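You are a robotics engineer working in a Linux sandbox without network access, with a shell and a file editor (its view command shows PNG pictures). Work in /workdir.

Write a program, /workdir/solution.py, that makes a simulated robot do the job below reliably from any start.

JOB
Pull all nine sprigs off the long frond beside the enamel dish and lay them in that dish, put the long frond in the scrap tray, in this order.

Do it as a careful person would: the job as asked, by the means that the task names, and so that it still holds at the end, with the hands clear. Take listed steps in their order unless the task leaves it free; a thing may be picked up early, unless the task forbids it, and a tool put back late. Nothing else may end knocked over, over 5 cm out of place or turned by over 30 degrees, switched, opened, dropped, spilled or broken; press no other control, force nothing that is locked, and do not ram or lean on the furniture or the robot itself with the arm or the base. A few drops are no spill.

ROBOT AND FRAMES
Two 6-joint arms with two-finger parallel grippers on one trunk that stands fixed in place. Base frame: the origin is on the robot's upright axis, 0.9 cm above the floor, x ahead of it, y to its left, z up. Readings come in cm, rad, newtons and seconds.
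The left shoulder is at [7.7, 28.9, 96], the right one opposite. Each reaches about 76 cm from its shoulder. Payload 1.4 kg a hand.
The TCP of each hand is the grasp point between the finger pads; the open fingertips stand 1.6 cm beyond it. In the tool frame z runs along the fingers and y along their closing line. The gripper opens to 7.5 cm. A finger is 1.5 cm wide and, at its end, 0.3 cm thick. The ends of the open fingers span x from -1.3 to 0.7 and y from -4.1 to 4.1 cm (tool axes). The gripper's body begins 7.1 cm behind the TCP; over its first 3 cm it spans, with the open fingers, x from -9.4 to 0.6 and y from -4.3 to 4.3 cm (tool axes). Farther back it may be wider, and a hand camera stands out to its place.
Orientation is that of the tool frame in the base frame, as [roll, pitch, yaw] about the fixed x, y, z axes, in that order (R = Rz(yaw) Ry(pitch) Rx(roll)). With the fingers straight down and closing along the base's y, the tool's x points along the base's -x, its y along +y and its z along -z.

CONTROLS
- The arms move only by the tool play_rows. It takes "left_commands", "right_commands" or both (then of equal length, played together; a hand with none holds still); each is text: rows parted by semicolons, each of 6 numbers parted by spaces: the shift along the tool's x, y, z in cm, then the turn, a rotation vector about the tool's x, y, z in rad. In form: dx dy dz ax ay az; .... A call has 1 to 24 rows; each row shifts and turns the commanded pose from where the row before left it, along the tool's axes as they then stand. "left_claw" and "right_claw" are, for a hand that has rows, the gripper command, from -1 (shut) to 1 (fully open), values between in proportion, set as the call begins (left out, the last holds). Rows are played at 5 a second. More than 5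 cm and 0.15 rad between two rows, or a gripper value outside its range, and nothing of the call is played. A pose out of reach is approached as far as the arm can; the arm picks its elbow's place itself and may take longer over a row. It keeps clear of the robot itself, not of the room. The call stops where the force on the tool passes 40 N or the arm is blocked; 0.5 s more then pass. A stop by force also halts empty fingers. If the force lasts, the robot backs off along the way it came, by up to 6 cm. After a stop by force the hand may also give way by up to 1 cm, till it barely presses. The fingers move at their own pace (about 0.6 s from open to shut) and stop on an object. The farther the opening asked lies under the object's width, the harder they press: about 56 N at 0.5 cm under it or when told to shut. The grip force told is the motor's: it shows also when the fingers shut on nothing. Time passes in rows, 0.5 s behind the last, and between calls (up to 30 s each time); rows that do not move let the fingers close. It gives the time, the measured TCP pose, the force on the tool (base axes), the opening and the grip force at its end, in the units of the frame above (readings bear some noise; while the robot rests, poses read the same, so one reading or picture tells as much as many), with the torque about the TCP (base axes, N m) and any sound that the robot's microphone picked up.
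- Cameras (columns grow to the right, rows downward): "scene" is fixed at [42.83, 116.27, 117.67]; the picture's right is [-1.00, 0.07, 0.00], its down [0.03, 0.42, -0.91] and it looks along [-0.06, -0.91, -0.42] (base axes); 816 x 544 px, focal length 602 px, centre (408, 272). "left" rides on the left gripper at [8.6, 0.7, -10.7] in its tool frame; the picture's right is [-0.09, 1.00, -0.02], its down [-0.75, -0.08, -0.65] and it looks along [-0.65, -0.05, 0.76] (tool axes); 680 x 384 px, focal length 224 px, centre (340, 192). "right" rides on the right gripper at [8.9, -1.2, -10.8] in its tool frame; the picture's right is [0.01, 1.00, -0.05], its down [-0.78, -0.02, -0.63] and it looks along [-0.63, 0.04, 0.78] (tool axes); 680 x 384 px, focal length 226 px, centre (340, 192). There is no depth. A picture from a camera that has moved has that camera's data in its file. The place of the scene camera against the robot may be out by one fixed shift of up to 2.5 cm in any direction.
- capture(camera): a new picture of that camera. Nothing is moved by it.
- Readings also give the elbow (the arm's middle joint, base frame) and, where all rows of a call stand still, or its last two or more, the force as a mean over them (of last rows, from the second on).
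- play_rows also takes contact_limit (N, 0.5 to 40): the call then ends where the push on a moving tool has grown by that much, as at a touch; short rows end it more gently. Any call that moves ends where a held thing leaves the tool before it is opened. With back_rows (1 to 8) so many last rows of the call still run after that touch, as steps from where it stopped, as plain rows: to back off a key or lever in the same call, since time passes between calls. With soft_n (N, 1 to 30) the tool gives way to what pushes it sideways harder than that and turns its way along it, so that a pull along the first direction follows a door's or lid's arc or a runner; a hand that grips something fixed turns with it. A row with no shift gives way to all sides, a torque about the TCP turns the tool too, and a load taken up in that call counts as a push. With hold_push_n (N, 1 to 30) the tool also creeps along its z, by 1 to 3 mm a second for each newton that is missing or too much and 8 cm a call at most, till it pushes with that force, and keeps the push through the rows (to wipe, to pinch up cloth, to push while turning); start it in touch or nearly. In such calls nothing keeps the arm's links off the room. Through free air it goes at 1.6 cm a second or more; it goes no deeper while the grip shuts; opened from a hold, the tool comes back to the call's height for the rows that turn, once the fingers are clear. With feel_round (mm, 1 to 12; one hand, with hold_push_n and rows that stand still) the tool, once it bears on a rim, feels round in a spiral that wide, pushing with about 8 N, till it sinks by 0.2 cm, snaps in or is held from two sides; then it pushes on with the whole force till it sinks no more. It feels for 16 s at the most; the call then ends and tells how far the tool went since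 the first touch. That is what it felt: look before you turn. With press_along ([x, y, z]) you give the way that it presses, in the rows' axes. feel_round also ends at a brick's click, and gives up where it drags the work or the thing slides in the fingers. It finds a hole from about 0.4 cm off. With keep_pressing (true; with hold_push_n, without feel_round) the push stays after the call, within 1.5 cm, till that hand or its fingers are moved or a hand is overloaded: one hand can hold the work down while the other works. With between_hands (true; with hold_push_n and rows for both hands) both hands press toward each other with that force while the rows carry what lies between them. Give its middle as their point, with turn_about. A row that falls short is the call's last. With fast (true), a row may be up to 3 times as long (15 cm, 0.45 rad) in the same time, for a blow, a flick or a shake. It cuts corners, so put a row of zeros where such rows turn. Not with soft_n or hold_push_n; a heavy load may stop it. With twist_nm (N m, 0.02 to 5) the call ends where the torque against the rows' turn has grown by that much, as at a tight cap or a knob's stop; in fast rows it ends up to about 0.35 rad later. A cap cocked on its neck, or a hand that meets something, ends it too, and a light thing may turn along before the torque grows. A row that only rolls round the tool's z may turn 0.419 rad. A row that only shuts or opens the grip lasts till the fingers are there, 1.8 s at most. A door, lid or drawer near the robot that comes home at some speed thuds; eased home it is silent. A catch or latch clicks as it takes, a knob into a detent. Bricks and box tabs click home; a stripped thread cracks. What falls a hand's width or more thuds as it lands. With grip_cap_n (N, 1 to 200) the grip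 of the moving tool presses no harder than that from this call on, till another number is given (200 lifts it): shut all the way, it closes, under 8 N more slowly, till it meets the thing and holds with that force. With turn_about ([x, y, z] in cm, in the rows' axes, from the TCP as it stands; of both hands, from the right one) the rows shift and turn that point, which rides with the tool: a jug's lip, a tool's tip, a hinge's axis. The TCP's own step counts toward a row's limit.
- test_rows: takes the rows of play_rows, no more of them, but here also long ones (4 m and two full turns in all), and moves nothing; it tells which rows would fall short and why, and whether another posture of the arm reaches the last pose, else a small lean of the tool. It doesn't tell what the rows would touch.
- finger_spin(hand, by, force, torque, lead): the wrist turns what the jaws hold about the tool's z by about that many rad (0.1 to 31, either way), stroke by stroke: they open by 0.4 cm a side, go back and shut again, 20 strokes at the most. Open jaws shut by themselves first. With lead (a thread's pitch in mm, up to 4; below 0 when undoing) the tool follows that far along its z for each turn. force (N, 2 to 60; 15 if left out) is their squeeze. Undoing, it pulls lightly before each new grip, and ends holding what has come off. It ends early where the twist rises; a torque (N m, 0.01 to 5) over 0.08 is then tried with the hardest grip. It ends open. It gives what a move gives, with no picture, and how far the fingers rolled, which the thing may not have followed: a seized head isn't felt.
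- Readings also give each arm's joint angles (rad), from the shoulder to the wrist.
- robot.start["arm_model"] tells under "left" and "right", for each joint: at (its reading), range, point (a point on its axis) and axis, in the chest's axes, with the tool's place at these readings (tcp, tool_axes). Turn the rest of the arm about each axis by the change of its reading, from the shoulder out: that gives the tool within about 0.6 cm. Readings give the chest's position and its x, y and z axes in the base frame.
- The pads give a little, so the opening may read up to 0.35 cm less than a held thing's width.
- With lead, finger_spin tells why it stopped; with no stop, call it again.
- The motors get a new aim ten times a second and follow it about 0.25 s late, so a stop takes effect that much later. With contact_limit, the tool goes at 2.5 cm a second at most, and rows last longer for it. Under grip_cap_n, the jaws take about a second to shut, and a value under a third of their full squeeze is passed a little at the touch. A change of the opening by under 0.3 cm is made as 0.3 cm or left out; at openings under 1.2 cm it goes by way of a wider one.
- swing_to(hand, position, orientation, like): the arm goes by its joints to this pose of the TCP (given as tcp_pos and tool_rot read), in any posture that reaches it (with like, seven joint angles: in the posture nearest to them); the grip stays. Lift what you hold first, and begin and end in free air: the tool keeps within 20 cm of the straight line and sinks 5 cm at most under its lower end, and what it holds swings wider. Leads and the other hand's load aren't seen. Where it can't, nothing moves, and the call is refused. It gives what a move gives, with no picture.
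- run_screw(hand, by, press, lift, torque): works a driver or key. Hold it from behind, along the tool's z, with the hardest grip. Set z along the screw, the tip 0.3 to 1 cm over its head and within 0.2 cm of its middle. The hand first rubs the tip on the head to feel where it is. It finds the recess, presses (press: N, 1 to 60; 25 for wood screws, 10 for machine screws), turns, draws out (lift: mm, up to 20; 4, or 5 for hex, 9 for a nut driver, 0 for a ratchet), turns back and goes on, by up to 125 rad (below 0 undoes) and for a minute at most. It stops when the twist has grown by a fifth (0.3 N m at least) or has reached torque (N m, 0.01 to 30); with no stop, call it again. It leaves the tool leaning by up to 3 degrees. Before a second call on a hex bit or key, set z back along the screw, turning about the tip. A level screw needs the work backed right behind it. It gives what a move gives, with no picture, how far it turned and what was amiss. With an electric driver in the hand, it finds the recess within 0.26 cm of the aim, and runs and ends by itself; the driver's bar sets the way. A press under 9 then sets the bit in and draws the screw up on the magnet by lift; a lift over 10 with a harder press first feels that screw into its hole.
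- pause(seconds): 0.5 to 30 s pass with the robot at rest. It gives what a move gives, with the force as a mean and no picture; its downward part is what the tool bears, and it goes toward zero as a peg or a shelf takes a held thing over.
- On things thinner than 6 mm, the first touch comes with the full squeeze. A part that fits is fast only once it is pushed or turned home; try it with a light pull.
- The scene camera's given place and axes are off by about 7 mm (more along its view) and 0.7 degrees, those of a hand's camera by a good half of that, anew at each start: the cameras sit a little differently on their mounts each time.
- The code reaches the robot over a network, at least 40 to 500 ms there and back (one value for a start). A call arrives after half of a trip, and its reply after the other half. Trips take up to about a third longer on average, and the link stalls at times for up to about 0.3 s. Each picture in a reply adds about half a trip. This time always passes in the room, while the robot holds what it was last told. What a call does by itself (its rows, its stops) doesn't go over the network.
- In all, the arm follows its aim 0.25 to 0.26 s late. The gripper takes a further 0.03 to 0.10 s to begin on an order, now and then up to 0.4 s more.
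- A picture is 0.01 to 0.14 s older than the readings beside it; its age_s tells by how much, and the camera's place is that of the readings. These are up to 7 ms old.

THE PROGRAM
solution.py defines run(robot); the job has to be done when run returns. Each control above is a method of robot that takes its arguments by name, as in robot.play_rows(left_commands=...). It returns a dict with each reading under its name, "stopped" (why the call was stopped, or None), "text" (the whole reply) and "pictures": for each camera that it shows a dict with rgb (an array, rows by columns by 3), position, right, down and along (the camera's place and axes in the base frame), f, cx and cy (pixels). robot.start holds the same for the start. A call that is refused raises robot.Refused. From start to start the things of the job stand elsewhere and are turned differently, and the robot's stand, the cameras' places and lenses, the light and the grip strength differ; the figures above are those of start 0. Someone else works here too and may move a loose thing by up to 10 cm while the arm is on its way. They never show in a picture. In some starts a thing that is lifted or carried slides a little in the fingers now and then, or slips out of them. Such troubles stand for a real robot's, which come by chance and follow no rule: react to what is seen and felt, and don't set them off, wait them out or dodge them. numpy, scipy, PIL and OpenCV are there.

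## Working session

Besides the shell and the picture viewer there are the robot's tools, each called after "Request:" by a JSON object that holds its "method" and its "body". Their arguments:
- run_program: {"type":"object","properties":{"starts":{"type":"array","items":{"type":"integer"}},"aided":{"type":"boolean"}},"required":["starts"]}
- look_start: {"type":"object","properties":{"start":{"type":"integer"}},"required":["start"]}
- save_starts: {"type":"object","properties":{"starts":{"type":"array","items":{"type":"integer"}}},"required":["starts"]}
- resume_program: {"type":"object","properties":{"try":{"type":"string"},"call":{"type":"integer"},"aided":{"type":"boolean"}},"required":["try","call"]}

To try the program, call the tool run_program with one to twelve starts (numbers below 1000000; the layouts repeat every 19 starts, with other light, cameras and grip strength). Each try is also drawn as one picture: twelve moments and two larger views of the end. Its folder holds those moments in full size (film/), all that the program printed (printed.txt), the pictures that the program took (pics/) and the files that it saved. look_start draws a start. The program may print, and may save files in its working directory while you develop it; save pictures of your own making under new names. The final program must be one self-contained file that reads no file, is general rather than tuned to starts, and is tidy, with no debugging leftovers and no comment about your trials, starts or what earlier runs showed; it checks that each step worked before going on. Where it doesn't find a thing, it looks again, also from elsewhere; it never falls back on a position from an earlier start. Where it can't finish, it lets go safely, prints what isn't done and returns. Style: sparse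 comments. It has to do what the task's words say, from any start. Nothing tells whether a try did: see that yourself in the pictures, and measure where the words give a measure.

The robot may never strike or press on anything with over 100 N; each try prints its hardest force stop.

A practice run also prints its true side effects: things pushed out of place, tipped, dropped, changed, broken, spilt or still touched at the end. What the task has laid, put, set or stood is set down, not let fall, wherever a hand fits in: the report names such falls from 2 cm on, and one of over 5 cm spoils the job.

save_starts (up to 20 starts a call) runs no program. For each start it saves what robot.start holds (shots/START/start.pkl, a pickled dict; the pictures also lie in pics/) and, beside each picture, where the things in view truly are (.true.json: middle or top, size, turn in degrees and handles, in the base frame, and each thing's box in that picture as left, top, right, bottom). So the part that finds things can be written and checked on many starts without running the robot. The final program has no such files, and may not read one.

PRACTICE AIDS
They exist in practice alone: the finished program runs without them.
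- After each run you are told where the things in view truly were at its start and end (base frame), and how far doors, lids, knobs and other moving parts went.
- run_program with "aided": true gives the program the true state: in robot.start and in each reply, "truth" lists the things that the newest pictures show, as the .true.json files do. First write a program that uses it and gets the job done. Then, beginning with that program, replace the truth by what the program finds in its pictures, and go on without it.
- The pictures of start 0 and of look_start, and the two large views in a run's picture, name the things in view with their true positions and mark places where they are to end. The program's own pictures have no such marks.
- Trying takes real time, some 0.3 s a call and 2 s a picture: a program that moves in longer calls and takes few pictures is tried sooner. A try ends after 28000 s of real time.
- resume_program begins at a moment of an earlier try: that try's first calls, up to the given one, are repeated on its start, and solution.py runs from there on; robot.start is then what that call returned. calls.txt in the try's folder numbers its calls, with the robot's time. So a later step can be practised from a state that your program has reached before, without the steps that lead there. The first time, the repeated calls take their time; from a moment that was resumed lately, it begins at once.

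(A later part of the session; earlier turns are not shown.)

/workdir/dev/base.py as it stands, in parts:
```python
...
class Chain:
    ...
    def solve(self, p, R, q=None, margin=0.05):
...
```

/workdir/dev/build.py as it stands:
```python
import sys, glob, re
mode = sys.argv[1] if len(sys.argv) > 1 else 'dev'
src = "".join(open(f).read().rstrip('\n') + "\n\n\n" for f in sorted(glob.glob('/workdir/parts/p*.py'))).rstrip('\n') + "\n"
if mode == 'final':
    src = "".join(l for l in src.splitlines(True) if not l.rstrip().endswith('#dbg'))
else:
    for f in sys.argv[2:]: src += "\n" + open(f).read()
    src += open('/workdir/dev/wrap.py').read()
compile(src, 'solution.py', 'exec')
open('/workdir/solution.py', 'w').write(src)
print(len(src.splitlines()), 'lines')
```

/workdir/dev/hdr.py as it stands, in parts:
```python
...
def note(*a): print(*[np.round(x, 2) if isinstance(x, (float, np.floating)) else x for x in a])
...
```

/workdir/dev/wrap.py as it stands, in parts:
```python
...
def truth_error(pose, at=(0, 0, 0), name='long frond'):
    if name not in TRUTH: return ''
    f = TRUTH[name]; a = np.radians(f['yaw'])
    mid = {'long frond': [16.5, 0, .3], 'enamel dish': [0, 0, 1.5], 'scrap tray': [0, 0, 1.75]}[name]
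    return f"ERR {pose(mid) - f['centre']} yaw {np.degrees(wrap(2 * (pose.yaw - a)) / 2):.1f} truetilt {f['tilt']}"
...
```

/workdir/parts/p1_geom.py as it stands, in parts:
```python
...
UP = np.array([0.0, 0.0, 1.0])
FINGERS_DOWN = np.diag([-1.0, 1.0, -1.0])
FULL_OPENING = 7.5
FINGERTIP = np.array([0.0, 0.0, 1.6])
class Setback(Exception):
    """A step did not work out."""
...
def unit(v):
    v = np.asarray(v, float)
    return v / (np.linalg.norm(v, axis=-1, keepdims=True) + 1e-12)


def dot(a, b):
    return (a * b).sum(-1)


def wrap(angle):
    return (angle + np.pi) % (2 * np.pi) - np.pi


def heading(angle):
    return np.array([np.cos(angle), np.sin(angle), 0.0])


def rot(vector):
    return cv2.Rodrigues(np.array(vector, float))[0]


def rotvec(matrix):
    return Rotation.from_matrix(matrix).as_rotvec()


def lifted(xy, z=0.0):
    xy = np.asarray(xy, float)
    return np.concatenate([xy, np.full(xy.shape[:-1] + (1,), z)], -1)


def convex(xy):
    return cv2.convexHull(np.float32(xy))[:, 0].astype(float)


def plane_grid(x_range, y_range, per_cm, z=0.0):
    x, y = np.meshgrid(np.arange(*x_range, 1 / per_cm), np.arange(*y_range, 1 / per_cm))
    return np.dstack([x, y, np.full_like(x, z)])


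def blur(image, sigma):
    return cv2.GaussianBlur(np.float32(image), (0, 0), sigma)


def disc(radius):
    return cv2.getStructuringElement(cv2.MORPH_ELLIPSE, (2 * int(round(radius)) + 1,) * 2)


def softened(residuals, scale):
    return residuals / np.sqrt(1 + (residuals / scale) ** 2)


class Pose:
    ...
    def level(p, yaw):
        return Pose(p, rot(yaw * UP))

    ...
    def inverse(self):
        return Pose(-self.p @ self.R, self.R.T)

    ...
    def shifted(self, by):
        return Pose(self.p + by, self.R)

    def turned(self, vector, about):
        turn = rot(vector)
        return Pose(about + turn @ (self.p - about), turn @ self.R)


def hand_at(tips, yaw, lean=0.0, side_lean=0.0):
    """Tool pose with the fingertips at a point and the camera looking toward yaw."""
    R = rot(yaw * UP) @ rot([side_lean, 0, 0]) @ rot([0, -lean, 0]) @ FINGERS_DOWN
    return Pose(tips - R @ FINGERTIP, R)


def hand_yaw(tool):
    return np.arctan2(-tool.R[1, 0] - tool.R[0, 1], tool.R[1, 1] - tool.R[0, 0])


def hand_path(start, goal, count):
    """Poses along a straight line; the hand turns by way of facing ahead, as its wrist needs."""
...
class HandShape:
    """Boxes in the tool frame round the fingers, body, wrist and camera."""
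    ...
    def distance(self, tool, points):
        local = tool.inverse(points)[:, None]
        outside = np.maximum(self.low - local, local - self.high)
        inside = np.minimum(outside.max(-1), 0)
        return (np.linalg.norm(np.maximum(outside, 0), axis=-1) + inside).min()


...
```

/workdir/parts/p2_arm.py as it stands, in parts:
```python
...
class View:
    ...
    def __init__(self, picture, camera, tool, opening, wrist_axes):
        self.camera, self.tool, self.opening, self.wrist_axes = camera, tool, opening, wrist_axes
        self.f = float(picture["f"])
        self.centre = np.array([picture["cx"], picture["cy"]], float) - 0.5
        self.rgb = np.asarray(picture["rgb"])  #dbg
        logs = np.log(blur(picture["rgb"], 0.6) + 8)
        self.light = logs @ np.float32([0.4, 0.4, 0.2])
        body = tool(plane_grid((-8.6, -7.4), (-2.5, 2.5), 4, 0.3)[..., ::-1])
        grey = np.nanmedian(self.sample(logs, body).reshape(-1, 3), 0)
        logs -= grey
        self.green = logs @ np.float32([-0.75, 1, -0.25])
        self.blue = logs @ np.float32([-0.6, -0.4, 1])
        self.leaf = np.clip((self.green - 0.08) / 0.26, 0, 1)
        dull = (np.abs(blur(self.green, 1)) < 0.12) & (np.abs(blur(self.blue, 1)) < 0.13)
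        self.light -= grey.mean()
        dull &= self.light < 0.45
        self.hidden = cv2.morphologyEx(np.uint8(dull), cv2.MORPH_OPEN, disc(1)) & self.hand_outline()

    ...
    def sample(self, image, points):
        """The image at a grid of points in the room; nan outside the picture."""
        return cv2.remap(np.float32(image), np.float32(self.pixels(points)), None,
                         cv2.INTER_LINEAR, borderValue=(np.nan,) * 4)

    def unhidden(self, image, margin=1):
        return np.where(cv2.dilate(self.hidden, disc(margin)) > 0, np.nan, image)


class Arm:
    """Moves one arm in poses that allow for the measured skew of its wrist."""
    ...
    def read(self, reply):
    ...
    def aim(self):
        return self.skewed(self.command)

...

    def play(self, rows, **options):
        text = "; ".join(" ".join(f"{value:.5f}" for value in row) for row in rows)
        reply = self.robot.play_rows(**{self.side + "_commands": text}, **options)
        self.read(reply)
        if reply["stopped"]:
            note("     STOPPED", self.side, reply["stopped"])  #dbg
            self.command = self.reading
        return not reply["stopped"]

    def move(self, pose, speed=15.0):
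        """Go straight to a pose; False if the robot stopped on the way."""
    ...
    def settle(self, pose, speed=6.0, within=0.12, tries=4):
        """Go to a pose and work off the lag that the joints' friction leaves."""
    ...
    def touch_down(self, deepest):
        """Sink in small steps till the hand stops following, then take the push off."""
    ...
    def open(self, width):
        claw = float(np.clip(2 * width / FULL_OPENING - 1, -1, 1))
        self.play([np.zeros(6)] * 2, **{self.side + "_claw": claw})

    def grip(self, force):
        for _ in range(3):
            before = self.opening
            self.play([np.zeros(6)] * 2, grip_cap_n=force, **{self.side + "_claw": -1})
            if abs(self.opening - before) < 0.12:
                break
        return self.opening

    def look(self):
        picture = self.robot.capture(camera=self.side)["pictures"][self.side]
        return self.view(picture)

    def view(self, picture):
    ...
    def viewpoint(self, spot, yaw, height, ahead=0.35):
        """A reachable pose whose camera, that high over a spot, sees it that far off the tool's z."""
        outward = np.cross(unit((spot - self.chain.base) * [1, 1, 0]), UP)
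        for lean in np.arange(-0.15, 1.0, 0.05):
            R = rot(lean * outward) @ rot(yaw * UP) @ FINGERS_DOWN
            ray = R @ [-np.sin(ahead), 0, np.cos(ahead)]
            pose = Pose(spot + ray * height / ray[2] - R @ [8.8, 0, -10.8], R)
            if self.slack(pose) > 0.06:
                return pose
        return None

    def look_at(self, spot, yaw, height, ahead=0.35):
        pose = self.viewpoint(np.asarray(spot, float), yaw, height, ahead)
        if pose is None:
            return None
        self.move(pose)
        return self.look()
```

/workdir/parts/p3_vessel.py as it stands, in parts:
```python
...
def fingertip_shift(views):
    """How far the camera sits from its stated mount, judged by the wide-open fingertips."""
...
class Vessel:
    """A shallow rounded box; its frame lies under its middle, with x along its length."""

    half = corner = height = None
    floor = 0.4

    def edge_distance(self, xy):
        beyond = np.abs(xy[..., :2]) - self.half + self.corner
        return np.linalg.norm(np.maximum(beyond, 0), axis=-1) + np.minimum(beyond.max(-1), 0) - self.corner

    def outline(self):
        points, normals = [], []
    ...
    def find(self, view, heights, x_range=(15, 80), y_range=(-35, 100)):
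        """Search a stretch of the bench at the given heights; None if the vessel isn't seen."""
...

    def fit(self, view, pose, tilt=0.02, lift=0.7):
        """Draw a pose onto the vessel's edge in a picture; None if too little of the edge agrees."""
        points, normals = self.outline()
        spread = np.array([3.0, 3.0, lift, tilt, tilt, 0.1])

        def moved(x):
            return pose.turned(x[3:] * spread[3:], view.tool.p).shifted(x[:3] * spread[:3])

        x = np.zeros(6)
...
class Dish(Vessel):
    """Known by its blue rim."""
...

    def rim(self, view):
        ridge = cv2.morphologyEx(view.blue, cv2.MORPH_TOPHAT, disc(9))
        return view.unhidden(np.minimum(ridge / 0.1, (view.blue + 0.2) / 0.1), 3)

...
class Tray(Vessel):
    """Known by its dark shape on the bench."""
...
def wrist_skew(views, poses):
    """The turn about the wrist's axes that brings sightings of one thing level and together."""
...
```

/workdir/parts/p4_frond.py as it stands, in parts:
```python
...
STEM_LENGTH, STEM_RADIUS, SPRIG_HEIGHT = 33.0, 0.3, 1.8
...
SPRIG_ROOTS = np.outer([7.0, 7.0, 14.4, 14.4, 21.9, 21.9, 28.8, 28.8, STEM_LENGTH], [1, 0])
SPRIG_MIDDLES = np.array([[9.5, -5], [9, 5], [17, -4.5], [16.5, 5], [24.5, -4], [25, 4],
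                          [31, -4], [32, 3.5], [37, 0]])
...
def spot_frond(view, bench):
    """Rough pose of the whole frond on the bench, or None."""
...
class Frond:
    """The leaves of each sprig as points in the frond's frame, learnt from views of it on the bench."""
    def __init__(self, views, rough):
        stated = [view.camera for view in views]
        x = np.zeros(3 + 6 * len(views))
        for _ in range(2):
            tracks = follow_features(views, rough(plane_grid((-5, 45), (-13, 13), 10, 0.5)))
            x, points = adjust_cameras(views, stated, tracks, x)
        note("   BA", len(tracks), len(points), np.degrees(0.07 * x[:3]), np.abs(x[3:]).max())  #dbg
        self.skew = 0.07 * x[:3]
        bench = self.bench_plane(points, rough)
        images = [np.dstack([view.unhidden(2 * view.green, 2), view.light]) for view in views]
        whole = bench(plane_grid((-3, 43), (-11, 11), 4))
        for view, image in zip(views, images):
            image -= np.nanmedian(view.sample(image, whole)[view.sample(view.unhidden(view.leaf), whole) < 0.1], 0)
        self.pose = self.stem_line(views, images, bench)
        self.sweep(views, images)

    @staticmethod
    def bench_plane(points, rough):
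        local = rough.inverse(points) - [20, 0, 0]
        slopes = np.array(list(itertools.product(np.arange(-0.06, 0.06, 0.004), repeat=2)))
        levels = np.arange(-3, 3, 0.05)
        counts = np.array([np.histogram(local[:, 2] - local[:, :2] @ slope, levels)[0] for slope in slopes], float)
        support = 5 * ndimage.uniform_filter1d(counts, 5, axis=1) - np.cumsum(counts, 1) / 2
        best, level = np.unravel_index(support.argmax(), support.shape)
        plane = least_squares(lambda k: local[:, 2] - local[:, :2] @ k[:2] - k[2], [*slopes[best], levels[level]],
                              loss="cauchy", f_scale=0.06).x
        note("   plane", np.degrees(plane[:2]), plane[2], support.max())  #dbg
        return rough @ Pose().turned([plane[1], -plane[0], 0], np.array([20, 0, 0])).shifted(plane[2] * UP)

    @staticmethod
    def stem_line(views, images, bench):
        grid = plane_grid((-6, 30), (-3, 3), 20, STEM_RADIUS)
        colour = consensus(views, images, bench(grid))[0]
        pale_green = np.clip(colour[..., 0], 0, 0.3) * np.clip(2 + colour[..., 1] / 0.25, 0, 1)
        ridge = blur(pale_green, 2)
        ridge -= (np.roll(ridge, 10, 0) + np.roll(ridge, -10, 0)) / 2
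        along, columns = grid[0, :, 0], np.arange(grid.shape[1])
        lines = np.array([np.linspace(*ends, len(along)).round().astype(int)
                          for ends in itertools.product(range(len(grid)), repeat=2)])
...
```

View /workdir/v/a.png

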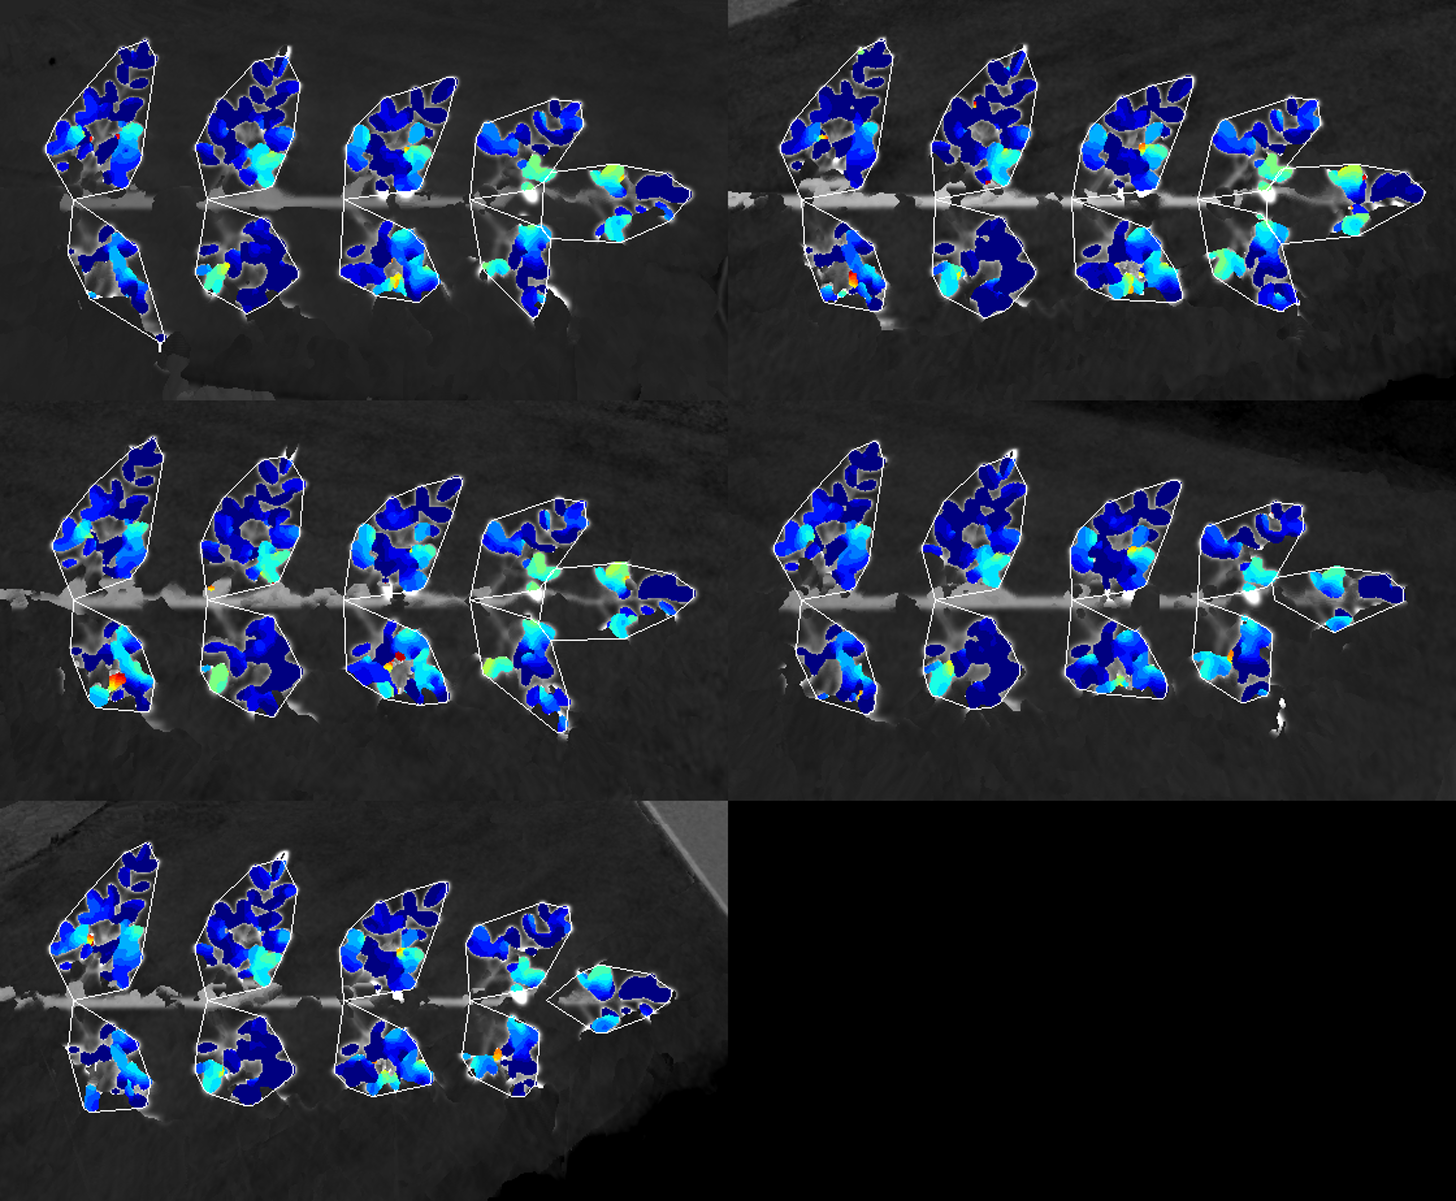

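```bash
cd /workdir && python3 - <<'E'
s=open('parts/p4_frond.py').read()
a=s.index("    @staticmethod\n    def bench_plane"); b=s.index("    @staticmethod\n    def stem_line")
s=s[:a]+'''    @staticmethod
    def bench_plane(views, points, rough):
        leafy = np.nanmedian([view.sample(cv2.dilate(view.leaf, disc(4)), points[None])[0] for view in views], 0)
        local = rough.inverse(points[leafy < 0.2]) - [20, 0, 0]
        if len(local) < 10:
            raise Setback("the bench under the frond wasn't made out")

        def misses(k):
            return np.r_[softened((local[:, 2] - local[:, :2] @ k[:2] - k[2]) / 0.1, 1.5), k[:2] / 0.02]

        plane = least_squares(misses, [0, 0, np.median(local[:, 2])]).x
        note("   plane", np.degrees(plane[:2]), plane[2], len(local), np.median(np.abs(misses(plane))))  #dbg
        return rough @ Pose().turned([plane[1], -plane[0], 0], np.array([20, 0, 0])).shifted(plane[2] * UP)

'''+s[b:]
s=s.replace("self.bench_plane(points, rough)","self.bench_plane(views, points, rough)")
s=s.rstrip('\n')+'''

    def cloud(self, sprigs):
        """Points on the stem and the given sprigs, and how leafy each looks."""
        along, round_ = np.meshgrid(np.arange(0, STEM_LENGTH, 0.07), np.arange(0, 2 * np.pi, 0.4))
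        radius = STEM_RADIUS * (1 - 0.55 * along / STEM_LENGTH)
        stem = np.dstack([along, radius * np.cos(round_), STEM_RADIUS + radius * np.sin(round_)]).reshape(-1, 3)
        points = np.vstack([stem] + [self.leaves[i] for i in sprigs])
        return points, np.where(np.arange(len(points)) < len(stem), 0.35 if sprigs else 0.8, 1.0)

    def outline(self, sprigs):
        stem = np.outer(np.arange(0, STEM_LENGTH, 0.2), [1, 0, 0])
        return np.vstack([stem] + [polygon_points(self.hulls[i]) for i in sprigs])

    def track(self, views, pose, sprigs, about, spread):
        """Refine a pose until the drawn frond covers the pictured one; also tells how well it does.

        spread is the doubt about the pose: shifts along and turns about the frond's axes at a point.
        """
        points, tones = self.cloud(sprigs)
        x, spread = np.zeros(6), np.array(spread, float)
        for softness in np.geomspace(1.3, 0.1, 16):
            now = pose @ Pose().turned(x[3:], about).shifted(x[:3])
            stiffness, pull = np.diag(spread ** -2), -x / spread ** 2
            likeness = []
            for view in views:
                where, slope, drawn, seen = compare(view, now, points, tones, softness,
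                                                    view.leaf if sprigs else view.stalk)
                change = -np.c_[slope, np.cross(where - about, slope)]
                noise = 0.25 * drawn.max(initial=0.01)
                weight = 0.25 / (noise ** 2 + (seen - drawn) ** 2)
                stiffness = stiffness + change.T * weight @ change
                pull = pull + change.T * weight @ (seen - drawn)
                likeness.append(drawn @ seen / (np.linalg.norm(drawn) * np.linalg.norm(seen) + 1))
            x += np.linalg.solve(stiffness, pull)
        self.last = x, np.sqrt(np.diag(np.linalg.inv(stiffness)))  #dbg
        return pose @ Pose().turned(x[3:], about).shifted(x[:3]), min(likeness)

    def leafiness(self, view, pose, sprig):
        """How leafy a sprig's place looks; nan if most of it is out of sight."""
        seen = view.sample(view.unhidden(view.leaf), pose(self.leaves[sprig])[None])
        return np.nanmean(seen) if np.isfinite(seen).mean() > 0.4 else np.nan


def polygon_points(corners, step=0.1):
    sides = [np.linspace(a, b, int(np.linalg.norm(b - a) / step) + 1, endpoint=False)
             for a, b in zip(corners, np.roll(corners, -1, 0))]
    return lifted(np.vstack(sides))


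def compare(view, pose, points, tones, softness, image):
    """Draw points as the view would show them and blur both by softness (cm).

    For pixels near the drawing: their place and the drawing's slope in the points' frame, and both values.
    """
    camera = pose.inverse @ view.camera
    depth = camera.inverse(points)[:, 2]
    pixels = np.round(view.pixels(pose(points))).astype(int)
    inside = (pixels >= 0).all(1) & (pixels < image.shape[::-1]).all(1) & (depth > 3)
    if not inside.any():
        return np.zeros((0, 3)), np.zeros((0, 3)), np.zeros(0), np.zeros(0)
    layers = np.zeros(image.shape + (4,), np.float32)
    layers[pixels[inside, 1], pixels[inside, 0], :3] = np.c_[tones, depth, np.ones(len(depth))][inside]
    clear = np.isfinite(view.unhidden(image, 2)) & (view.clutter == 0)
    layers[..., 0] = cv2.morphologyEx(layers[..., 0], cv2.MORPH_CLOSE, np.ones((3, 3)))
    layers[..., 3] = np.where(clear, image, layers[..., 0])
    sigma = np.clip(softness * view.f / np.median(depth[inside]), 1, 20)
    slopes = np.dstack(np.gradient(layers[..., 0])[::-1]) * clear[..., None]
    every = np.s_[::int(sigma), ::int(sigma)]
    drawn, depths, counts, seen = np.moveaxis(blur(layers, sigma)[every], -1, 0)
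    near = (counts > 0.01 * counts.max()) & clear[every]
    rays = (np.argwhere(near)[:, ::-1] * int(sigma) - view.centre) / view.f
    depth, slope = (depths[near] / counts[near])[:, None], blur(slopes, sigma)[every][near]
    slope = np.c_[slope, -dot(slope, rays)] * view.f / depth
    return camera(lifted(rays, 1.0) * depth), slope @ camera.R.T, drawn[near], seen[near]
'''
open('parts/p4_frond.py','w').write(s)

s=open('parts/p2_arm.py').read()
s=s.replace("""        dull = (np.abs""","""        ridge = cv2.morphologyEx(blur(self.green, 0.8), cv2.MORPH_TOPHAT, disc(9))
        self.stalk = np.clip((ridge - 0.04) / 0.08, 0, 1) * np.clip((0.3 - self.green) / 0.06, 0, 1)
        self.clutter = np.zeros(self.leaf.shape, np.uint8)
        dull = (np.abs""")
s=s.replace("""        picture = self.robot.capture(camera=self.side)["pictures"][self.side]
        return self.view(picture)
""","""        return self.view(self.robot.capture(camera=self.side)["pictures"][self.side])

    def calibrate(self, views):
        \"\"\"Put the camera's mount right by the fingertips; gives the views anew.\"\"\"
        shift = fingertip_shift(views)
        if shift is None or np.abs(self.camera_shift + shift).max() > 2:
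            raise Setback(f"the {self.side} fingertips weren't made out")
        self.camera_shift = self.camera_shift + shift
        note("   camera shift", self.side, self.camera_shift)  #dbg
        return [self.view(view.picture) for view in views]
""")
s=s.replace("""        self.camera, self.tool, self.opening, self.wrist_axes = camera, tool, opening, wrist_axes
""","""        self.picture, self.camera, self.tool = picture, camera, tool
        self.opening, self.wrist_axes = opening, wrist_axes
""")
s=s.replace("""        outward = np.cross(unit((spot - self.chain.base) * [1, 1, 0]), UP)
        for lean in np.arange(-0.15, 1.0, 0.05):
            R = rot(lean * outward) @ rot(yaw * UP) @ FINGERS_DOWN
""","""        bearing = self.bearing(spot)
        yaw = bearing + np.clip(wrap(yaw - bearing), -1.8, 1.8)
        for lean in np.arange(-0.15, 1.0, 0.05):
            R = rot(lean * heading(bearing - np.pi / 2)) @ rot(yaw * UP) @ FINGERS_DOWN
""")
s=s.replace("""    def play(self""","""    def bearing(self, spot):
        return np.arctan2(spot[1] - self.chain.base[1], spot[0] - self.chain.base[0])

    def play(self""")
s=s.replace("""        if pose is None:
            return None
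        self.move(pose)
""","""        if pose is not None:
            self.move(pose)
""")
open('parts/p2_arm.py','w').write(s)

s=open('parts/p3_vessel.py').read()
s=s.replace("""    def fit(self, view, pose, tilt""","""    def follow(self, view):
        \"\"\"Bring the known pose up to date from a picture; False if the vessel isn't seen.\"\"\"
        seen = self.fit(view, self.pose) or self.find(view, [self.pose.p[2]])
        if seen is None or abs(seen.p[2] - self.pose.p[2]) > 1.5:
            note("   vessel not seen", type(self).__name__, getattr(self, "last", [])[:3])  #dbg
            return False
        seen = seen.turned(np.cross(seen.R[:, 2], UP), view.tool.p)
        self.pose = Pose.level(seen.p, seen.yaw)
        return True

    def fit(self, view, pose, tilt""").replace("half = corner = height = None","half = corner = height = pose = None")
open('parts/p3_vessel.py','w').write(s)
E
cat > parts/p5_plan.py <<'E'
# ---------------------------------------------------------------- planning

CARRY_HEIGHT = 4.6
FINGER_THICKNESS = 0.7


class Grasp:
    """A tool pose in the frame of the thing that it takes."""

    def __init__(self, tool, width, opening, cost):
        self.tool, self.width, self.opening, self.cost = tool, width, opening, cost
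        self.tips = tool(FINGERTIP)


def edge_grasps(hull, middle, others, leans=(0.25, 0.4, 0.55)):
    """Ways to take a flat convex piece by its edges, with the fingers clear of other points."""
    edge, ways = polygon_points(hull), []
    for yaw in np.radians(np.arange(0, 180, 7.5)):
        frame = Pose.level(lifted(middle), yaw)
        own, near, options = frame.inverse(edge), frame.inverse(others), []
        for along in np.arange(-1.5, 1.6, 0.25):
            cuts = [own[np.abs(own[:, 0] - along - step) < 0.1, 1] for step in (-0.9, 0, 0.9)]
            if min(len(cut) for cut in cuts) < 2:
                continue
            sides = np.array([(cut.min(), cut.max()) for cut in cuts])
            centre, width = (sides.max() + sides.min()) / 2, np.ptp(sides)
            beside = np.abs(near[np.abs(near[:, 0] - along) < 1.7, 1] - centre).min(initial=9) - width / 2
            gap = min((FULL_OPENING - width) / 2, (beside - FINGER_THICKNESS) / 2, 1.2)
            slopes = (sides[2] - sides[0]) / 1.8
            if gap > 0.35:
                cost = 6 * (slopes ** 2).sum() + 0.2 * along ** 2 + 4 * (1.2 - gap) ** 2 + 0.2 * width
                options.append((cost, width, width + 2 * gap, yaw, *frame([along, centre, -0.1])))
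        ways += sorted(options)[:1]
    return [Grasp(hand_at(tips, yaw + flip, lean), width, opening, cost + lean)
            for cost, width, opening, yaw, *tips in sorted(ways)[:6] for flip in (0, -np.pi) for lean in leans]


def stem_grasp(along, yaw, lean, side_lean=0.0, depth=1.3, opening=3.0, cost=0.0):
    tool = hand_at([along, 0, STEM_RADIUS], yaw, lean, side_lean)
    return Grasp(tool.shifted(depth * tool.R[:, 2]), 2 * STEM_RADIUS, opening, cost)


def hand_is_clear(tool, opening, vessel):
    """Whether the hand keeps off the bench, the vessel's wall and what stands behind the vessel."""
    points = vessel.pose.inverse(tool(HandShape(opening).points))
    behind = (points[:, 1] < -vessel.half[1] - 1.5) & (points[:, 0] > -vessel.half[0]) & (points[:, 2] < 18)
    rim = vessel.pose(vessel.outline()[0])
    return points[:, 2].min() > 0.3 and not behind.any() and HandShape(opening).distance(tool, rim) > 0.5


def plan_meeting(holder, in_hand, taker, grasps, dish, rest):
    """Where one arm should hold the frond for the other: (cost, frond's pose, grasp), or None.

    The grasp comes over a free part of the dish if it can, and the frond stays over the bench.
    """
    hold = in_hand.inverse
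    holding = hold(HandShape(2 * STEM_RADIUS).points)
    now = holder.pose @ in_hand
    spots = plane_grid((-36, 5), (-7.5, 12), 1 / 1.5, CARRY_HEIGHT).reshape(-1, 3)
    exposure = np.clip(dish.edge_distance(spots) + 4, 0, 5) + 0.6 * np.clip(6 - dish.room(spots), 0, 6)
    spots = dish.pose(spots)
    lane = unit(np.cross(UP, dish.pose.p - rest([STEM_LENGTH / 2, 0, 0])))
    options = []
    for grasp in grasps:
        apart = min(HandShape(grasp.opening).distance(grasp.tool.shifted(rise * UP), holding) for rise in (0, 3))
        if apart < 1.0:
            continue
        for yaw in rest.yaw + np.radians(np.arange(-60, 61, 6)):
            R = rot(yaw * UP)
            butts = spots - R @ (grasp.tips * [1, 1, 0])
            slack = np.minimum(holder.chain.slack(butts + R @ hold.p, R @ hold.R),
                               taker.chain.slack(butts + R @ grasp.tool.p, R @ grasp.tool.R))
            astray = np.abs((butts + R @ [STEM_LENGTH / 3, 0, 0] - dish.pose.p) @ lane)
            cost = (grasp.cost + exposure + max(3 - apart, 0) + 8 * np.maximum(0.3 - slack, 0) + 0.03 * astray ** 2
                    + 0.02 * np.linalg.norm(butts - now.p, axis=1) + np.where(slack > 0.12, 0, np.inf))
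            options += [(cost[i], Pose(butts[i], R), grasp) for i in np.argsort(cost)[:6] if cost[i] < np.inf]
    for cost, pose, grasp in sorted(options, key=lambda option: option[0]):
        if hand_is_clear(pose @ grasp.tool, grasp.opening, dish) and hand_is_clear(pose @ hold, 1.0, dish):
            return cost, pose, grasp
    return None


def plan_laying(arm, grasp, hull, dish):
    """Pose in the dish's frame for a held sprig: on free floor, filling the dish from its far end."""
    centre = lifted(hull.mean(0))
    edge = polygon_points(hull, 1.0)
    fingers = grasp.tool([[x, y * (grasp.width / 2 + 0.8), 1.0] for x in (-1, 0.5) for y in (-1, 1)])
    footprint = np.vstack([edge, (edge[::3] + centre) / 2, fingers]) - centre
    spots = plane_grid((-12, 12.1), (-7.2, 7.3), 1 / 0.6).reshape(-1, 3)
    outward = heading(arm.bearing(dish.pose.p) - dish.pose.yaw - np.pi / 2)
    options = []
    for yaw in np.radians(np.arange(0, 360, 10)):
        points = spots[:, None] + footprint @ rot(yaw * UP).T
        inside = dish.edge_distance(points).max(1) < -1.3
        overlap = np.maximum(0.6 - dish.room(points), 0)
        packing = (-spots[:, 0] - 0.5 * points[..., 0].min(1) - 0.15 * np.abs(spots[:, 1])
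                   + 40 * overlap.max(1) + 40 * overlap.mean(1))
        for tilt in (0, 0.1, 0.2):
            R = rot(tilt * outward) @ rot(yaw * UP)
            height = dish.floor + 0.3 - ((edge - centre) @ R[2]).min() + 1.4 * (overlap.max(1) > 0.55)
            places = spots - R @ centre + height[:, None] * UP
            slack = arm.chain.slack(dish.pose(places + R @ grasp.tool.p), dish.pose.R @ R @ grasp.tool.R)
            cost = packing + 12 * tilt + np.where(inside & (slack > 0.1), 0, np.inf)
            options += [(cost[i], Pose(places[i], R)) for i in np.argsort(cost)[:20] if cost[i] < np.inf]
    for _, pose in sorted(options, key=lambda option: option[0]):
        if hand_is_clear(dish.pose @ pose @ grasp.tool, grasp.width + 1, dish):
            return pose
    return None
E
python3 - <<'E'
s=open('/workdir/parts/p3_vessel.py').read()
s=s.replace("""    def rim(self, view):""","""    def __init__(self):
        self.contents = []

    def room(self, points):
        \"\"\"Distance from points in the dish's frame to the nearest of the outlines that lie in it.\"\"\"
        per_cm, reach = 5, 40
        free = np.ones((2 * reach * per_cm,) * 2, np.uint8)
        for corners in self.contents:
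            cv2.fillConvexPoly(free, np.int32(np.round((corners + reach) * per_cm)), 0)
        cells = np.clip(np.round((points[..., :2] + reach) * per_cm).astype(int), 0, len(free) - 1)
        return np.minimum(cv2.distanceTransform(free, cv2.DIST_L2, 5) / per_cm, reach)[cells[..., 1], cells[..., 0]]

    def mark_clutter(self, view):
        for corners in self.contents:
            block = np.vstack([lifted(corners, self.floor), lifted(corners, self.floor + SPRIG_HEIGHT)])
            pixels = np.clip(view.pixels(self.pose(block)), -5000, 5000)
            cv2.fillConvexPoly(view.clutter, np.int32(convex(pixels)), 1)
        view.clutter = cv2.dilate(view.clutter, disc(4))

    def rim(self, view):""")
open('/workdir/parts/p3_vessel.py','w').write(s)
E
cat > parts/p6_job.py <<'E'
# ---------------------------------------------------------------- the job

SPRIG_GRIP, FIRST_STEM_GRIP, STEM_GRIP = 5, 7, 45
SLIGHT_DOUBT = (0.7, 0.7, 0.7, 0.06, 0.04, 0.04)


def attempt(step, tries):
    """Run a step until it works; the last setback is passed on."""
    for left in reversed(range(tries)):
        try:
            return step()
        except Setback as setback:
            note("SETBACK", setback)  #dbg
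            if not left:
                raise


class Job:
    def __init__(self, robot):
        self.left, self.right = Arm(robot, "left"), Arm(robot, "right")
        self.dish, self.tray = Dish(), Tray()
        self.frond = self.rest = None
        self.holder = self.placing = None
        self.attached = list(range(len(SPRIG_ROOTS)))

    @property
    def bench(self):
        return self.dish.pose.p[2]

    @property
    def frond_pose(self):
        """While a hand holds the frond, its placing is kept in that hand's frame."""
        return self.holder.pose @ self.placing if self.holder else self.placing

    def set_frond(self, pose, holder):
        self.holder, self.placing = holder, holder.pose.inverse @ pose if holder else pose

    def find_dish(self):
        arm, heights = self.left, (71, 73, 75, 77, 79)
        pose = self.dish.find(arm.look(), heights)
        for y in (10, 35, -10):
            pose = pose or self.dish.find(arm.look_at([45, y, 75], 0, 36), heights)
        if pose is None:
            raise Setback("the dish wasn't found")
        views = arm.calibrate([arm.look_at(pose.p, yaw, height) for yaw, height in ((-0.7, 26), (0.5, 26), (0, 30))])
        poses = [self.dish.find(view, heights) for view in views]
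        if None in poses:
            raise Setback("the dish wasn't seen from every side")
        skew, self.dish.pose, agreed = wrist_skew(views, poses)
        if not agreed:
            raise Setback("the sightings of the dish don't agree")
        arm.skew = arm.skew + skew
        note("dish", truth_error(self.dish.pose, name="enamel dish"))  #dbg

    def learn_frond(self):
        arm, rough = self.right, None
        for beyond in (40, 52, 30):
            rough = rough or spot_frond(arm.look_at(self.dish.pose.p - [0, beyond, 0], 0, 32), self.bench)
        rough = rough and spot_frond(arm.look_at(rough([20, 0, 0]), 0.5, 27), self.bench)
        if rough is None:
            raise Setback("the frond wasn't found")
        stations = ((0, (5, 16, 26, 36)), (-np.pi / 2, (31, 13)), (-np.pi, (35, 25, 15, 4)))
        views = [arm.look_at(rough([along, 0, 0]), rough.yaw + turn, 20, 0.4)
                 for turn, places in stations for along in places]
        self.frond = Frond(arm.calibrate(views), rough)
        arm.skew = arm.skew + self.frond.skew
        self.set_frond(self.frond.pose, None)
        self.rest = Pose.level(self.frond.pose.p + CARRY_HEIGHT * UP, self.frond.pose.yaw)
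        note("learnt", truth_error(self.frond.pose))  #dbg

    def sight_frond(self, views, doubt=SLIGHT_DOUBT):
        for view in views:
            self.dish.mark_clutter(view)
        about = self.placing.inverse(FINGERTIP) if self.holder else np.array([STEM_LENGTH / 3, 0, 0])
        pose, likeness = self.frond.track(views, self.frond_pose, self.attached, about, doubt)
        note("    sight", likeness, "x", self.frond.last[0][:3], np.degrees(self.frond.last[0][3:]).round(1), truth_error(pose), "tilt", np.degrees(pose.R[2, :2]).round(1))  #dbg
        if likeness < 0.6:
            raise Setback("the frond isn't where it was expected")
        self.set_frond(pose, self.holder)

    def line_up(self, arm, grasp, above, within):
        """Bring the hand to a height over a grasp on the frond, by its own camera."""
        arm.settle((self.frond_pose @ grasp.tool).shifted(above * UP))
        for _ in range(5):
            self.sight_frond([arm.look()])
            goal = (self.frond_pose @ grasp.tool).shifted(above * UP)
            miss = goal.inverse(arm.pose(FINGERTIP)) - FINGERTIP
            note("   line_up", above, miss, np.degrees(rotvec(goal.R.T @ arm.pose.R)).round(1))  #dbg
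            if abs(miss[1]) < within and np.linalg.norm(miss) < 2.5 * within:
                return
            arm.settle(goal)
        raise Setback(f"the {arm.side} hand didn't come into line")

    def pick_up_frond(self):
        arm, pose = self.right, self.frond_pose
        grasps = [stem_grasp(along, -np.pi, lean, side_lean, STEM_RADIUS, 2.2,
                             cost=lean + 2 * abs(side_lean) + 20 * side_lean ** 2 + 0.3 * along)
                  for along in (1.8, 3.0) for lean in np.arange(-0.55, 0.61, 0.05)
                  for side_lean in np.arange(-0.28, 0.29, 0.04)]
        grasps = [grasp for grasp in grasps if arm.slack(pose @ grasp.tool) > 0.04]
        if not grasps:
            raise Setback("the frond's butt is out of reach")
        grasp = min(grasps, key=lambda grasp: grasp.cost)
        note("pick", grasp.tips, grasp.tool.R[:, 2])  #dbg
        arm.move((pose @ grasp.tool).shifted(5 * UP))
        arm.open(grasp.opening)
        self.line_up(arm, grasp, 3.0, 0.4)
        self.line_up(arm, grasp, 0.8, 0.15)
        touched = arm.touch_down((self.frond_pose @ grasp.tool).p[2] - 0.6)
        note("   touched", touched, self.frond_pose.inverse(arm.pose(FINGERTIP)))  #dbg
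        pose = self.frond_pose
        width = arm.grip(FIRST_STEM_GRIP)
        note("   width", width)  #dbg
        self.set_frond(pose, arm)
        arm.move(arm.aim.turned(-0.03 * pose.R[:, 1], arm.aim(FINGERTIP)).shifted(1.5 * UP), 3)
        arm.grip(STEM_GRIP)
        arm.shift((CARRY_HEIGHT - 1.2) * UP)
        self.check_hold()
        self.sight_frond([arm.look()])

    def check_hold(self):
        if self.holder.grip(STEM_GRIP) < 0.15:
            raise Setback("the frond isn't in the hand")

    def carry_frond(self, pose):
        self.holder.settle(pose @ self.placing.inverse, 9, within=0.25)

    def survey(self):
        """Look over the dish and the held frond from above."""
        view = self.left.look_at(self.dish.pose([-7, 0, 0]), self.dish.pose.yaw - np.pi / 2, 27)
        self.dish.follow(view)
        self.sight_frond([view])
        note("   leafiness", np.array([self.frond.leafiness(view, self.frond_pose, i) for i in range(9)]))  #dbg

    def pluck(self):
        arm, sprig = self.left, self.attached[-1]
        self.survey()
        hull = self.frond.hulls[sprig]
        grasps = edge_grasps(hull, self.frond.leaves[sprig].mean(0)[:2], self.frond.outline(self.attached[:-1]))
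        plan = plan_meeting(self.holder, self.placing, arm, grasps, self.dish, self.rest)
        if plan is None:
            raise Setback("the hands can't meet at the next sprig")
        cost, pose, grasp = plan
        note("PLUCK", sprig, "cost", cost, grasp.cost, "at", self.dish.pose.inverse(pose(grasp.tips)), np.degrees(pose.yaw), "tips", grasp.tips, np.degrees(hand_yaw(grasp.tool)), "w", grasp.width, grasp.opening)  #dbg
        now = self.frond_pose
        self.carry_frond(Pose.level(lifted(now.p[:2], pose.p[2]), now.yaw))
        self.carry_frond(pose)
        arm.open(grasp.opening)
        arm.move((self.frond_pose @ grasp.tool).shifted(5 * UP))
        self.line_up(arm, grasp, 3.0, 0.2)
        self.line_up(arm, grasp, 0.0, 0.15)
        width = arm.grip(SPRIG_GRIP)
        away = self.frond_pose.R @ unit([1, 0.5 * np.sign(SPRIG_MIDDLES[sprig, 1]), 0])
        arm.shift(3 * away, 3)
        arm.shift(3 * UP)
        note("   width", width, arm.opening)  #dbg
        self.attached.remove(sprig)
        if arm.opening > 1:
            self.lay(arm, grasp, hull)

    def lay(self, arm, grasp, hull):
        place = plan_laying(arm, grasp, hull, self.dish)
        if place is None:
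            raise Setback("no place in the dish is within reach")
        note("  LAY", place(grasp.tips), np.degrees(hand_yaw(self.dish.pose @ place @ grasp.tool)), place.R[2, 2])  #dbg
        tool = self.dish.pose @ place @ grasp.tool
        frond = self.placing(self.frond.outline(self.attached))
        for hold in hand_path(self.holder.pose, self.rest @ self.placing.inverse, 12):
            apart = np.linalg.norm((hold(frond) - tool(FINGERTIP))[:, :2], axis=1).min()
            others = hold(np.vstack([frond, HandShape(1).points]))
            if apart > 7.5 and min(HandShape(grasp.opening).distance(tool.shifted(rise * UP), others) for rise in (0, 4, 8)) > 4:
                break
        self.holder.move(hold, 9)
        arm.move(Pose(lifted(tool.p[:2], arm.aim.p[2]), tool.R), 10)
        arm.settle(tool.shifted(3.2 * UP))
        self.dish.follow(arm.look())
        tool = self.dish.pose @ place @ grasp.tool
        arm.settle(tool.shifted(2.8 * UP))
        arm.settle(tool, tries=2)
        self.dish.contents.append((self.dish.pose.inverse @ arm.pose @ grasp.tool.inverse)(lifted(hull))[:, :2])
        note("   release", arm.pose.p - tool.p, arm.opening)  #dbg
        arm.open(arm.opening + 1.2)
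        arm.shift(8 * UP, 8)

    def work(self):
        attempt(self.find_dish, 3)
        attempt(self.learn_frond, 3)
        self.pick_up_frond()
        while self.attached:
            self.pluck()
        self.survey()


def run(robot):
    job = Job(robot)
    STATE["job"] = job  #dbg
    try:
        job.work()
    except Setback as setback:
        note("FAILED", setback)  #dbg
        print("Not done:", setback)
E
python3 dev/build.py dev
```

```text
1188 lines
```

Request:
{"method": "run_program", "body": {"starts": [7], "aided": true}}

```text
start 7: the program ran to its end; ended at 152 s after 122 calls; force stops 0; side effects: long frond is still touched; picture: runs/010_start7/film.png
truly, at the start (base frame, cm): enamel dish middle [45.2, 17.3, 77.1], turned 102.0 degrees; leafy sprig middle [51.1, -30.1, 76.5], turned 99.0 degrees; leafy sprig middle [42.4, -32.0, 76.5], turned 99.0 degrees; leafy sprig middle [49.4, -22.8, 76.5], turned 99.0 degrees; leafy sprig middle [41.3, -24.4, 76.5], turned 99.0 degrees; leafy sprig middle [47.9, -15.2, 76.5], turned 99.0 degrees; leafy sprig middle [40.8, -16.1, 76.5], turned 99.0 degrees; leafy sprig middle [46.7, -8.6, 76.5], turned 99.0 degrees; leafy sprig middle [40.2, -9.1, 76.5], turned 99.0 degrees; leafy sprig middle [42.2, -3.7, 76.5], turned 99.0 degrees; long frond middle [45.6, -23.6, 75.9], turned 99.0 degrees; scrap tray top [40.7, 60.4, 76.0], turned 90.0 degrees
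truly, at the end (base frame, cm): enamel dish middle [45.2, 17.3, 77.1], turned 102.0 degrees; leafy sprig middle [50.2, -15.9, 81.0], turned 89.0 degrees; leafy sprig middle [41.3, -16.1, 81.1], turned 89.0 degrees; leafy sprig middle [49.9, -8.3, 80.9], turned 89.0 degrees; leafy sprig middle [41.7, -8.4, 81.0], turned 89.0 degrees; leafy sprig middle [49.8, -0.5, 80.8], turned 89.0 degrees; leafy sprig middle [42.7, -0.1, 80.9], turned 89.0 degrees; leafy sprig middle [49.9, 6.1, 80.8], turned 89.0 degrees; leafy sprig middle [43.5, 6.9, 80.8], turned 89.0 degrees; leafy sprig middle [38.1, 26.4, 76.9], turned 151.0 degrees; long frond middle [46.0, -8.4, 80.4], turned 89.0 degrees; scrap tray top [40.7, 60.4, 76.0], turned 90.0 degrees; steel bowl middle [74.1, 32.3, 82.2], turned 117.0 degrees; large steel basin middle [82.0, -6.3, 83.0], turned 145.0 degrees
Not done: the frond isn't where it was expected
```

```bash
cd /workdir && d=$(ls -dt runs/* | head -1); echo $d; cut -c1-190 $d/notes.txt | head -70
```

```text
runs/010_start7
[7 8s]    camera shift left [-0.04 -0.27  0.01]
[7 8s]    skew [2.54 0.56 0.05] misses 0.67
[7 8s] dish ERR [ 0.03 -0.45  0.04] yaw -1.2 truetilt 0
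[9 12s]    spot 0.49 [ 49.   -39.5   76.54] 100.0
[11 15s]    spot 0.44 [ 50.5  -39.    76.54] 104.0
[31 39s]    camera shift right [ 0.11 -0.13 -0.04]
[31 39s]    BA 553 418 [0.9  0.62 1.25] 1.04
[31 39s]    plane [0.35 0.44] -0.13 163 0.23
[31 39s]    stem [-0.5   2.55  0.3 ] 0.19 0.25
[31 39s] learnt ERR [-0.21 -0.24 -0.1 ] yaw 0.6 truetilt 0
[31 39s] pick [1.96 0.   0.04] [ 0.52  0.   -0.85]
[37 58s]     sight 0.96 x [-0.07  0.13  0.03] [ 0.4 -0.3  0.2] ERR [-0.34 -0.33 -0.04] yaw 0.8 truetilt 0 tilt [0.6 0.8]
[37 58s]    line_up 3.0 [ 0.21  0.14 -0.01] [ 0.2 -0.2  0.3]
[39 61s]      SHORT right [ 0.24 -1.3  -0.04] 0.19
[43 64s]     sight 0.97 x [-0.12  0.01 -0.05] [ 0.1 -0.1  0. ] ERR [-0.33 -0.45 -0.08] yaw 0.9 truetilt 0 tilt [0.7 0.9]
[43 64s]    line_up 0.8 [ 0.16  0.22 -0.17] [-0.3 -0.4  0.1]
[47 67s]     sight 0.97 x [-0.03  0.03  0.01] [ 0.  0. -0.] ERR [-0.35 -0.49 -0.08] yaw 0.8 truetilt 0 tilt [0.7 1. ]
[47 67s]    line_up 0.8 [0.07 0.09 0.07] [0.  0.1 0.1]
[51 71s]    touched True [ 2.07 -0.04  0.67]
[53 75s]    width 0.5
[58 80s]     sight 0.96 x [ 0.02 -0.06 -0.03] [ 0.4 -0.1  0.3] ERR [-0.29 -0.52 -0.03] yaw 0.2 truetilt 1 tilt [1.7 1.4]
[60 82s]     sight 0.93 x [-0.74  0.56  0.28] [-0.8  1.3 -1. ] ERR [-0.45 -1.31 -0.1 ] yaw -0.8 truetilt 1 tilt [0.3 0.6]
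[60 82s]    leafiness [ nan  nan  nan  nan 0.73  nan 0.67 0.74 0.73]
[60 82s] PLUCK 8 cost 1.75 1.51 at [-9.   3.   4.5] 93.62 tips [36.6   0.02 -0.1 ] 172.5 w 4.71 7.11
[71 96s]     sight 0.77 x [-0.84 -1.18 -0.12] [-1.8 -0.3  1.6] ERR [ 0.23 -1.82 -0.11] yaw 1.2 truetilt 1 tilt [ 0.1 -1. ]
[71 96s]    line_up 3.0 [ 0.8  -0.35 -0.14] [ 1.7 -0.3  1. ]
[74 99s]     sight 0.75 x [ 0.03 -0.64 -0.05] [-1.7 -0.2  0.9] ERR [ 0.66 -1.74 -0.11] yaw 2.2 truetilt 1 tilt [ 0.3 -2.7]
[74 99s]    line_up 3.0 [-0.1  -0.07  0.11] [ 1.8 -0.6  0.7]
[77 102s]     sight 0.78 x [ 0.1   0.17 -0.17] [ 0.9 -0.  -0.1] ERR [ 0.62 -1.56 -0.1 ] yaw 2.0 truetilt 1 tilt [ 0.3 -1.7]
[77 102s]    line_up 0.0 [-0.17  0.16 -0.14] [-0.9 -0.3  0.1]
[80 104s]     sight 0.76 x [-0.06 -0.36 -0.12] [-0.4  0.   0.6] ERR [ 0.85 -1.58 -0.22] yaw 2.6 truetilt 1 tilt [ 0.2 -2.1]
[80 104s]    line_up 0.0 [-0.    0.02 -0.16] [ 0.1 -0.1  0.5]
[84 111s]      HEARD left heard: pop
[85 112s]    width 3.82 3.82
[85 112s]   LAY [9.76 4.55 0.6 ] -36.84 1.0
[96 124s]    release [-0.01  0.08 -0.12] 3.82
[100 129s]     sight 0.93 x [1.09 1.98 0.6 ] [ 3.3  0.4 -3.4] ERR [-0.59 -1.09 -0.15] yaw -0.8 truetilt 1 tilt [-0.4  1.3]
[100 129s]    leafiness [0.59  nan 0.69 0.71 0.69 0.77 0.72 0.73 0.02]
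[100 129s] PLUCK 7 cost 2.63 2.53 at [-9.   4.5  4.5] 87.62 tips [32.6  3.6 -0.1] -142.5 w 4.23 6.53
[104 134s]      SHORT right [ 0.08 -1.26 -0.46] 0.64
[111 142s]     sight 0.74 x [-0.86  0.23 -0.34] [ 0.6 -0.8 -1.3] ERR [-0.58 -1.68 -0.2 ] yaw -2.6 truetilt 1 tilt [0.1 1.5]
[111 142s]    line_up 3.0 [ 0.83  0.16 -0.07] [-0.7 -1.2 -1.4]
[113 144s]     sight 0.73 x [-0.05  0.04 -0.23] [ 0.5 -0.3 -0.1] ERR [-0.62 -1.73 -0.35] yaw -2.7 truetilt 1 tilt [0.4 2. ]
[113 144s]    line_up 3.0 [ 0.07  0.07 -0.08] [-0.5 -1.1 -0.2]
[119 149s]     sight 0.62 x [ 0.23  0.66 -1.1 ] [ 0.3 -2.4 -1. ] ERR [-1.06 -1.44 -0.89] yaw -3.8 truetilt 1 tilt [2.8 2.3]
[119 149s]    line_up 0.0 [-0.27 -0.1   0.3 ] [ 0.9 -2.2 -1.4]
[122 152s]     sight 0.59 x [-0.02  0.41 -1.11] [ 0.3 -2.3 -0.7] ERR [-1.34 -1.33 -1.46] yaw -4.5 truetilt 1 tilt [5.  2.6]
[122 152s] FAILED the frond isn't where it was expected
[122 152s] cpu 29.13
```

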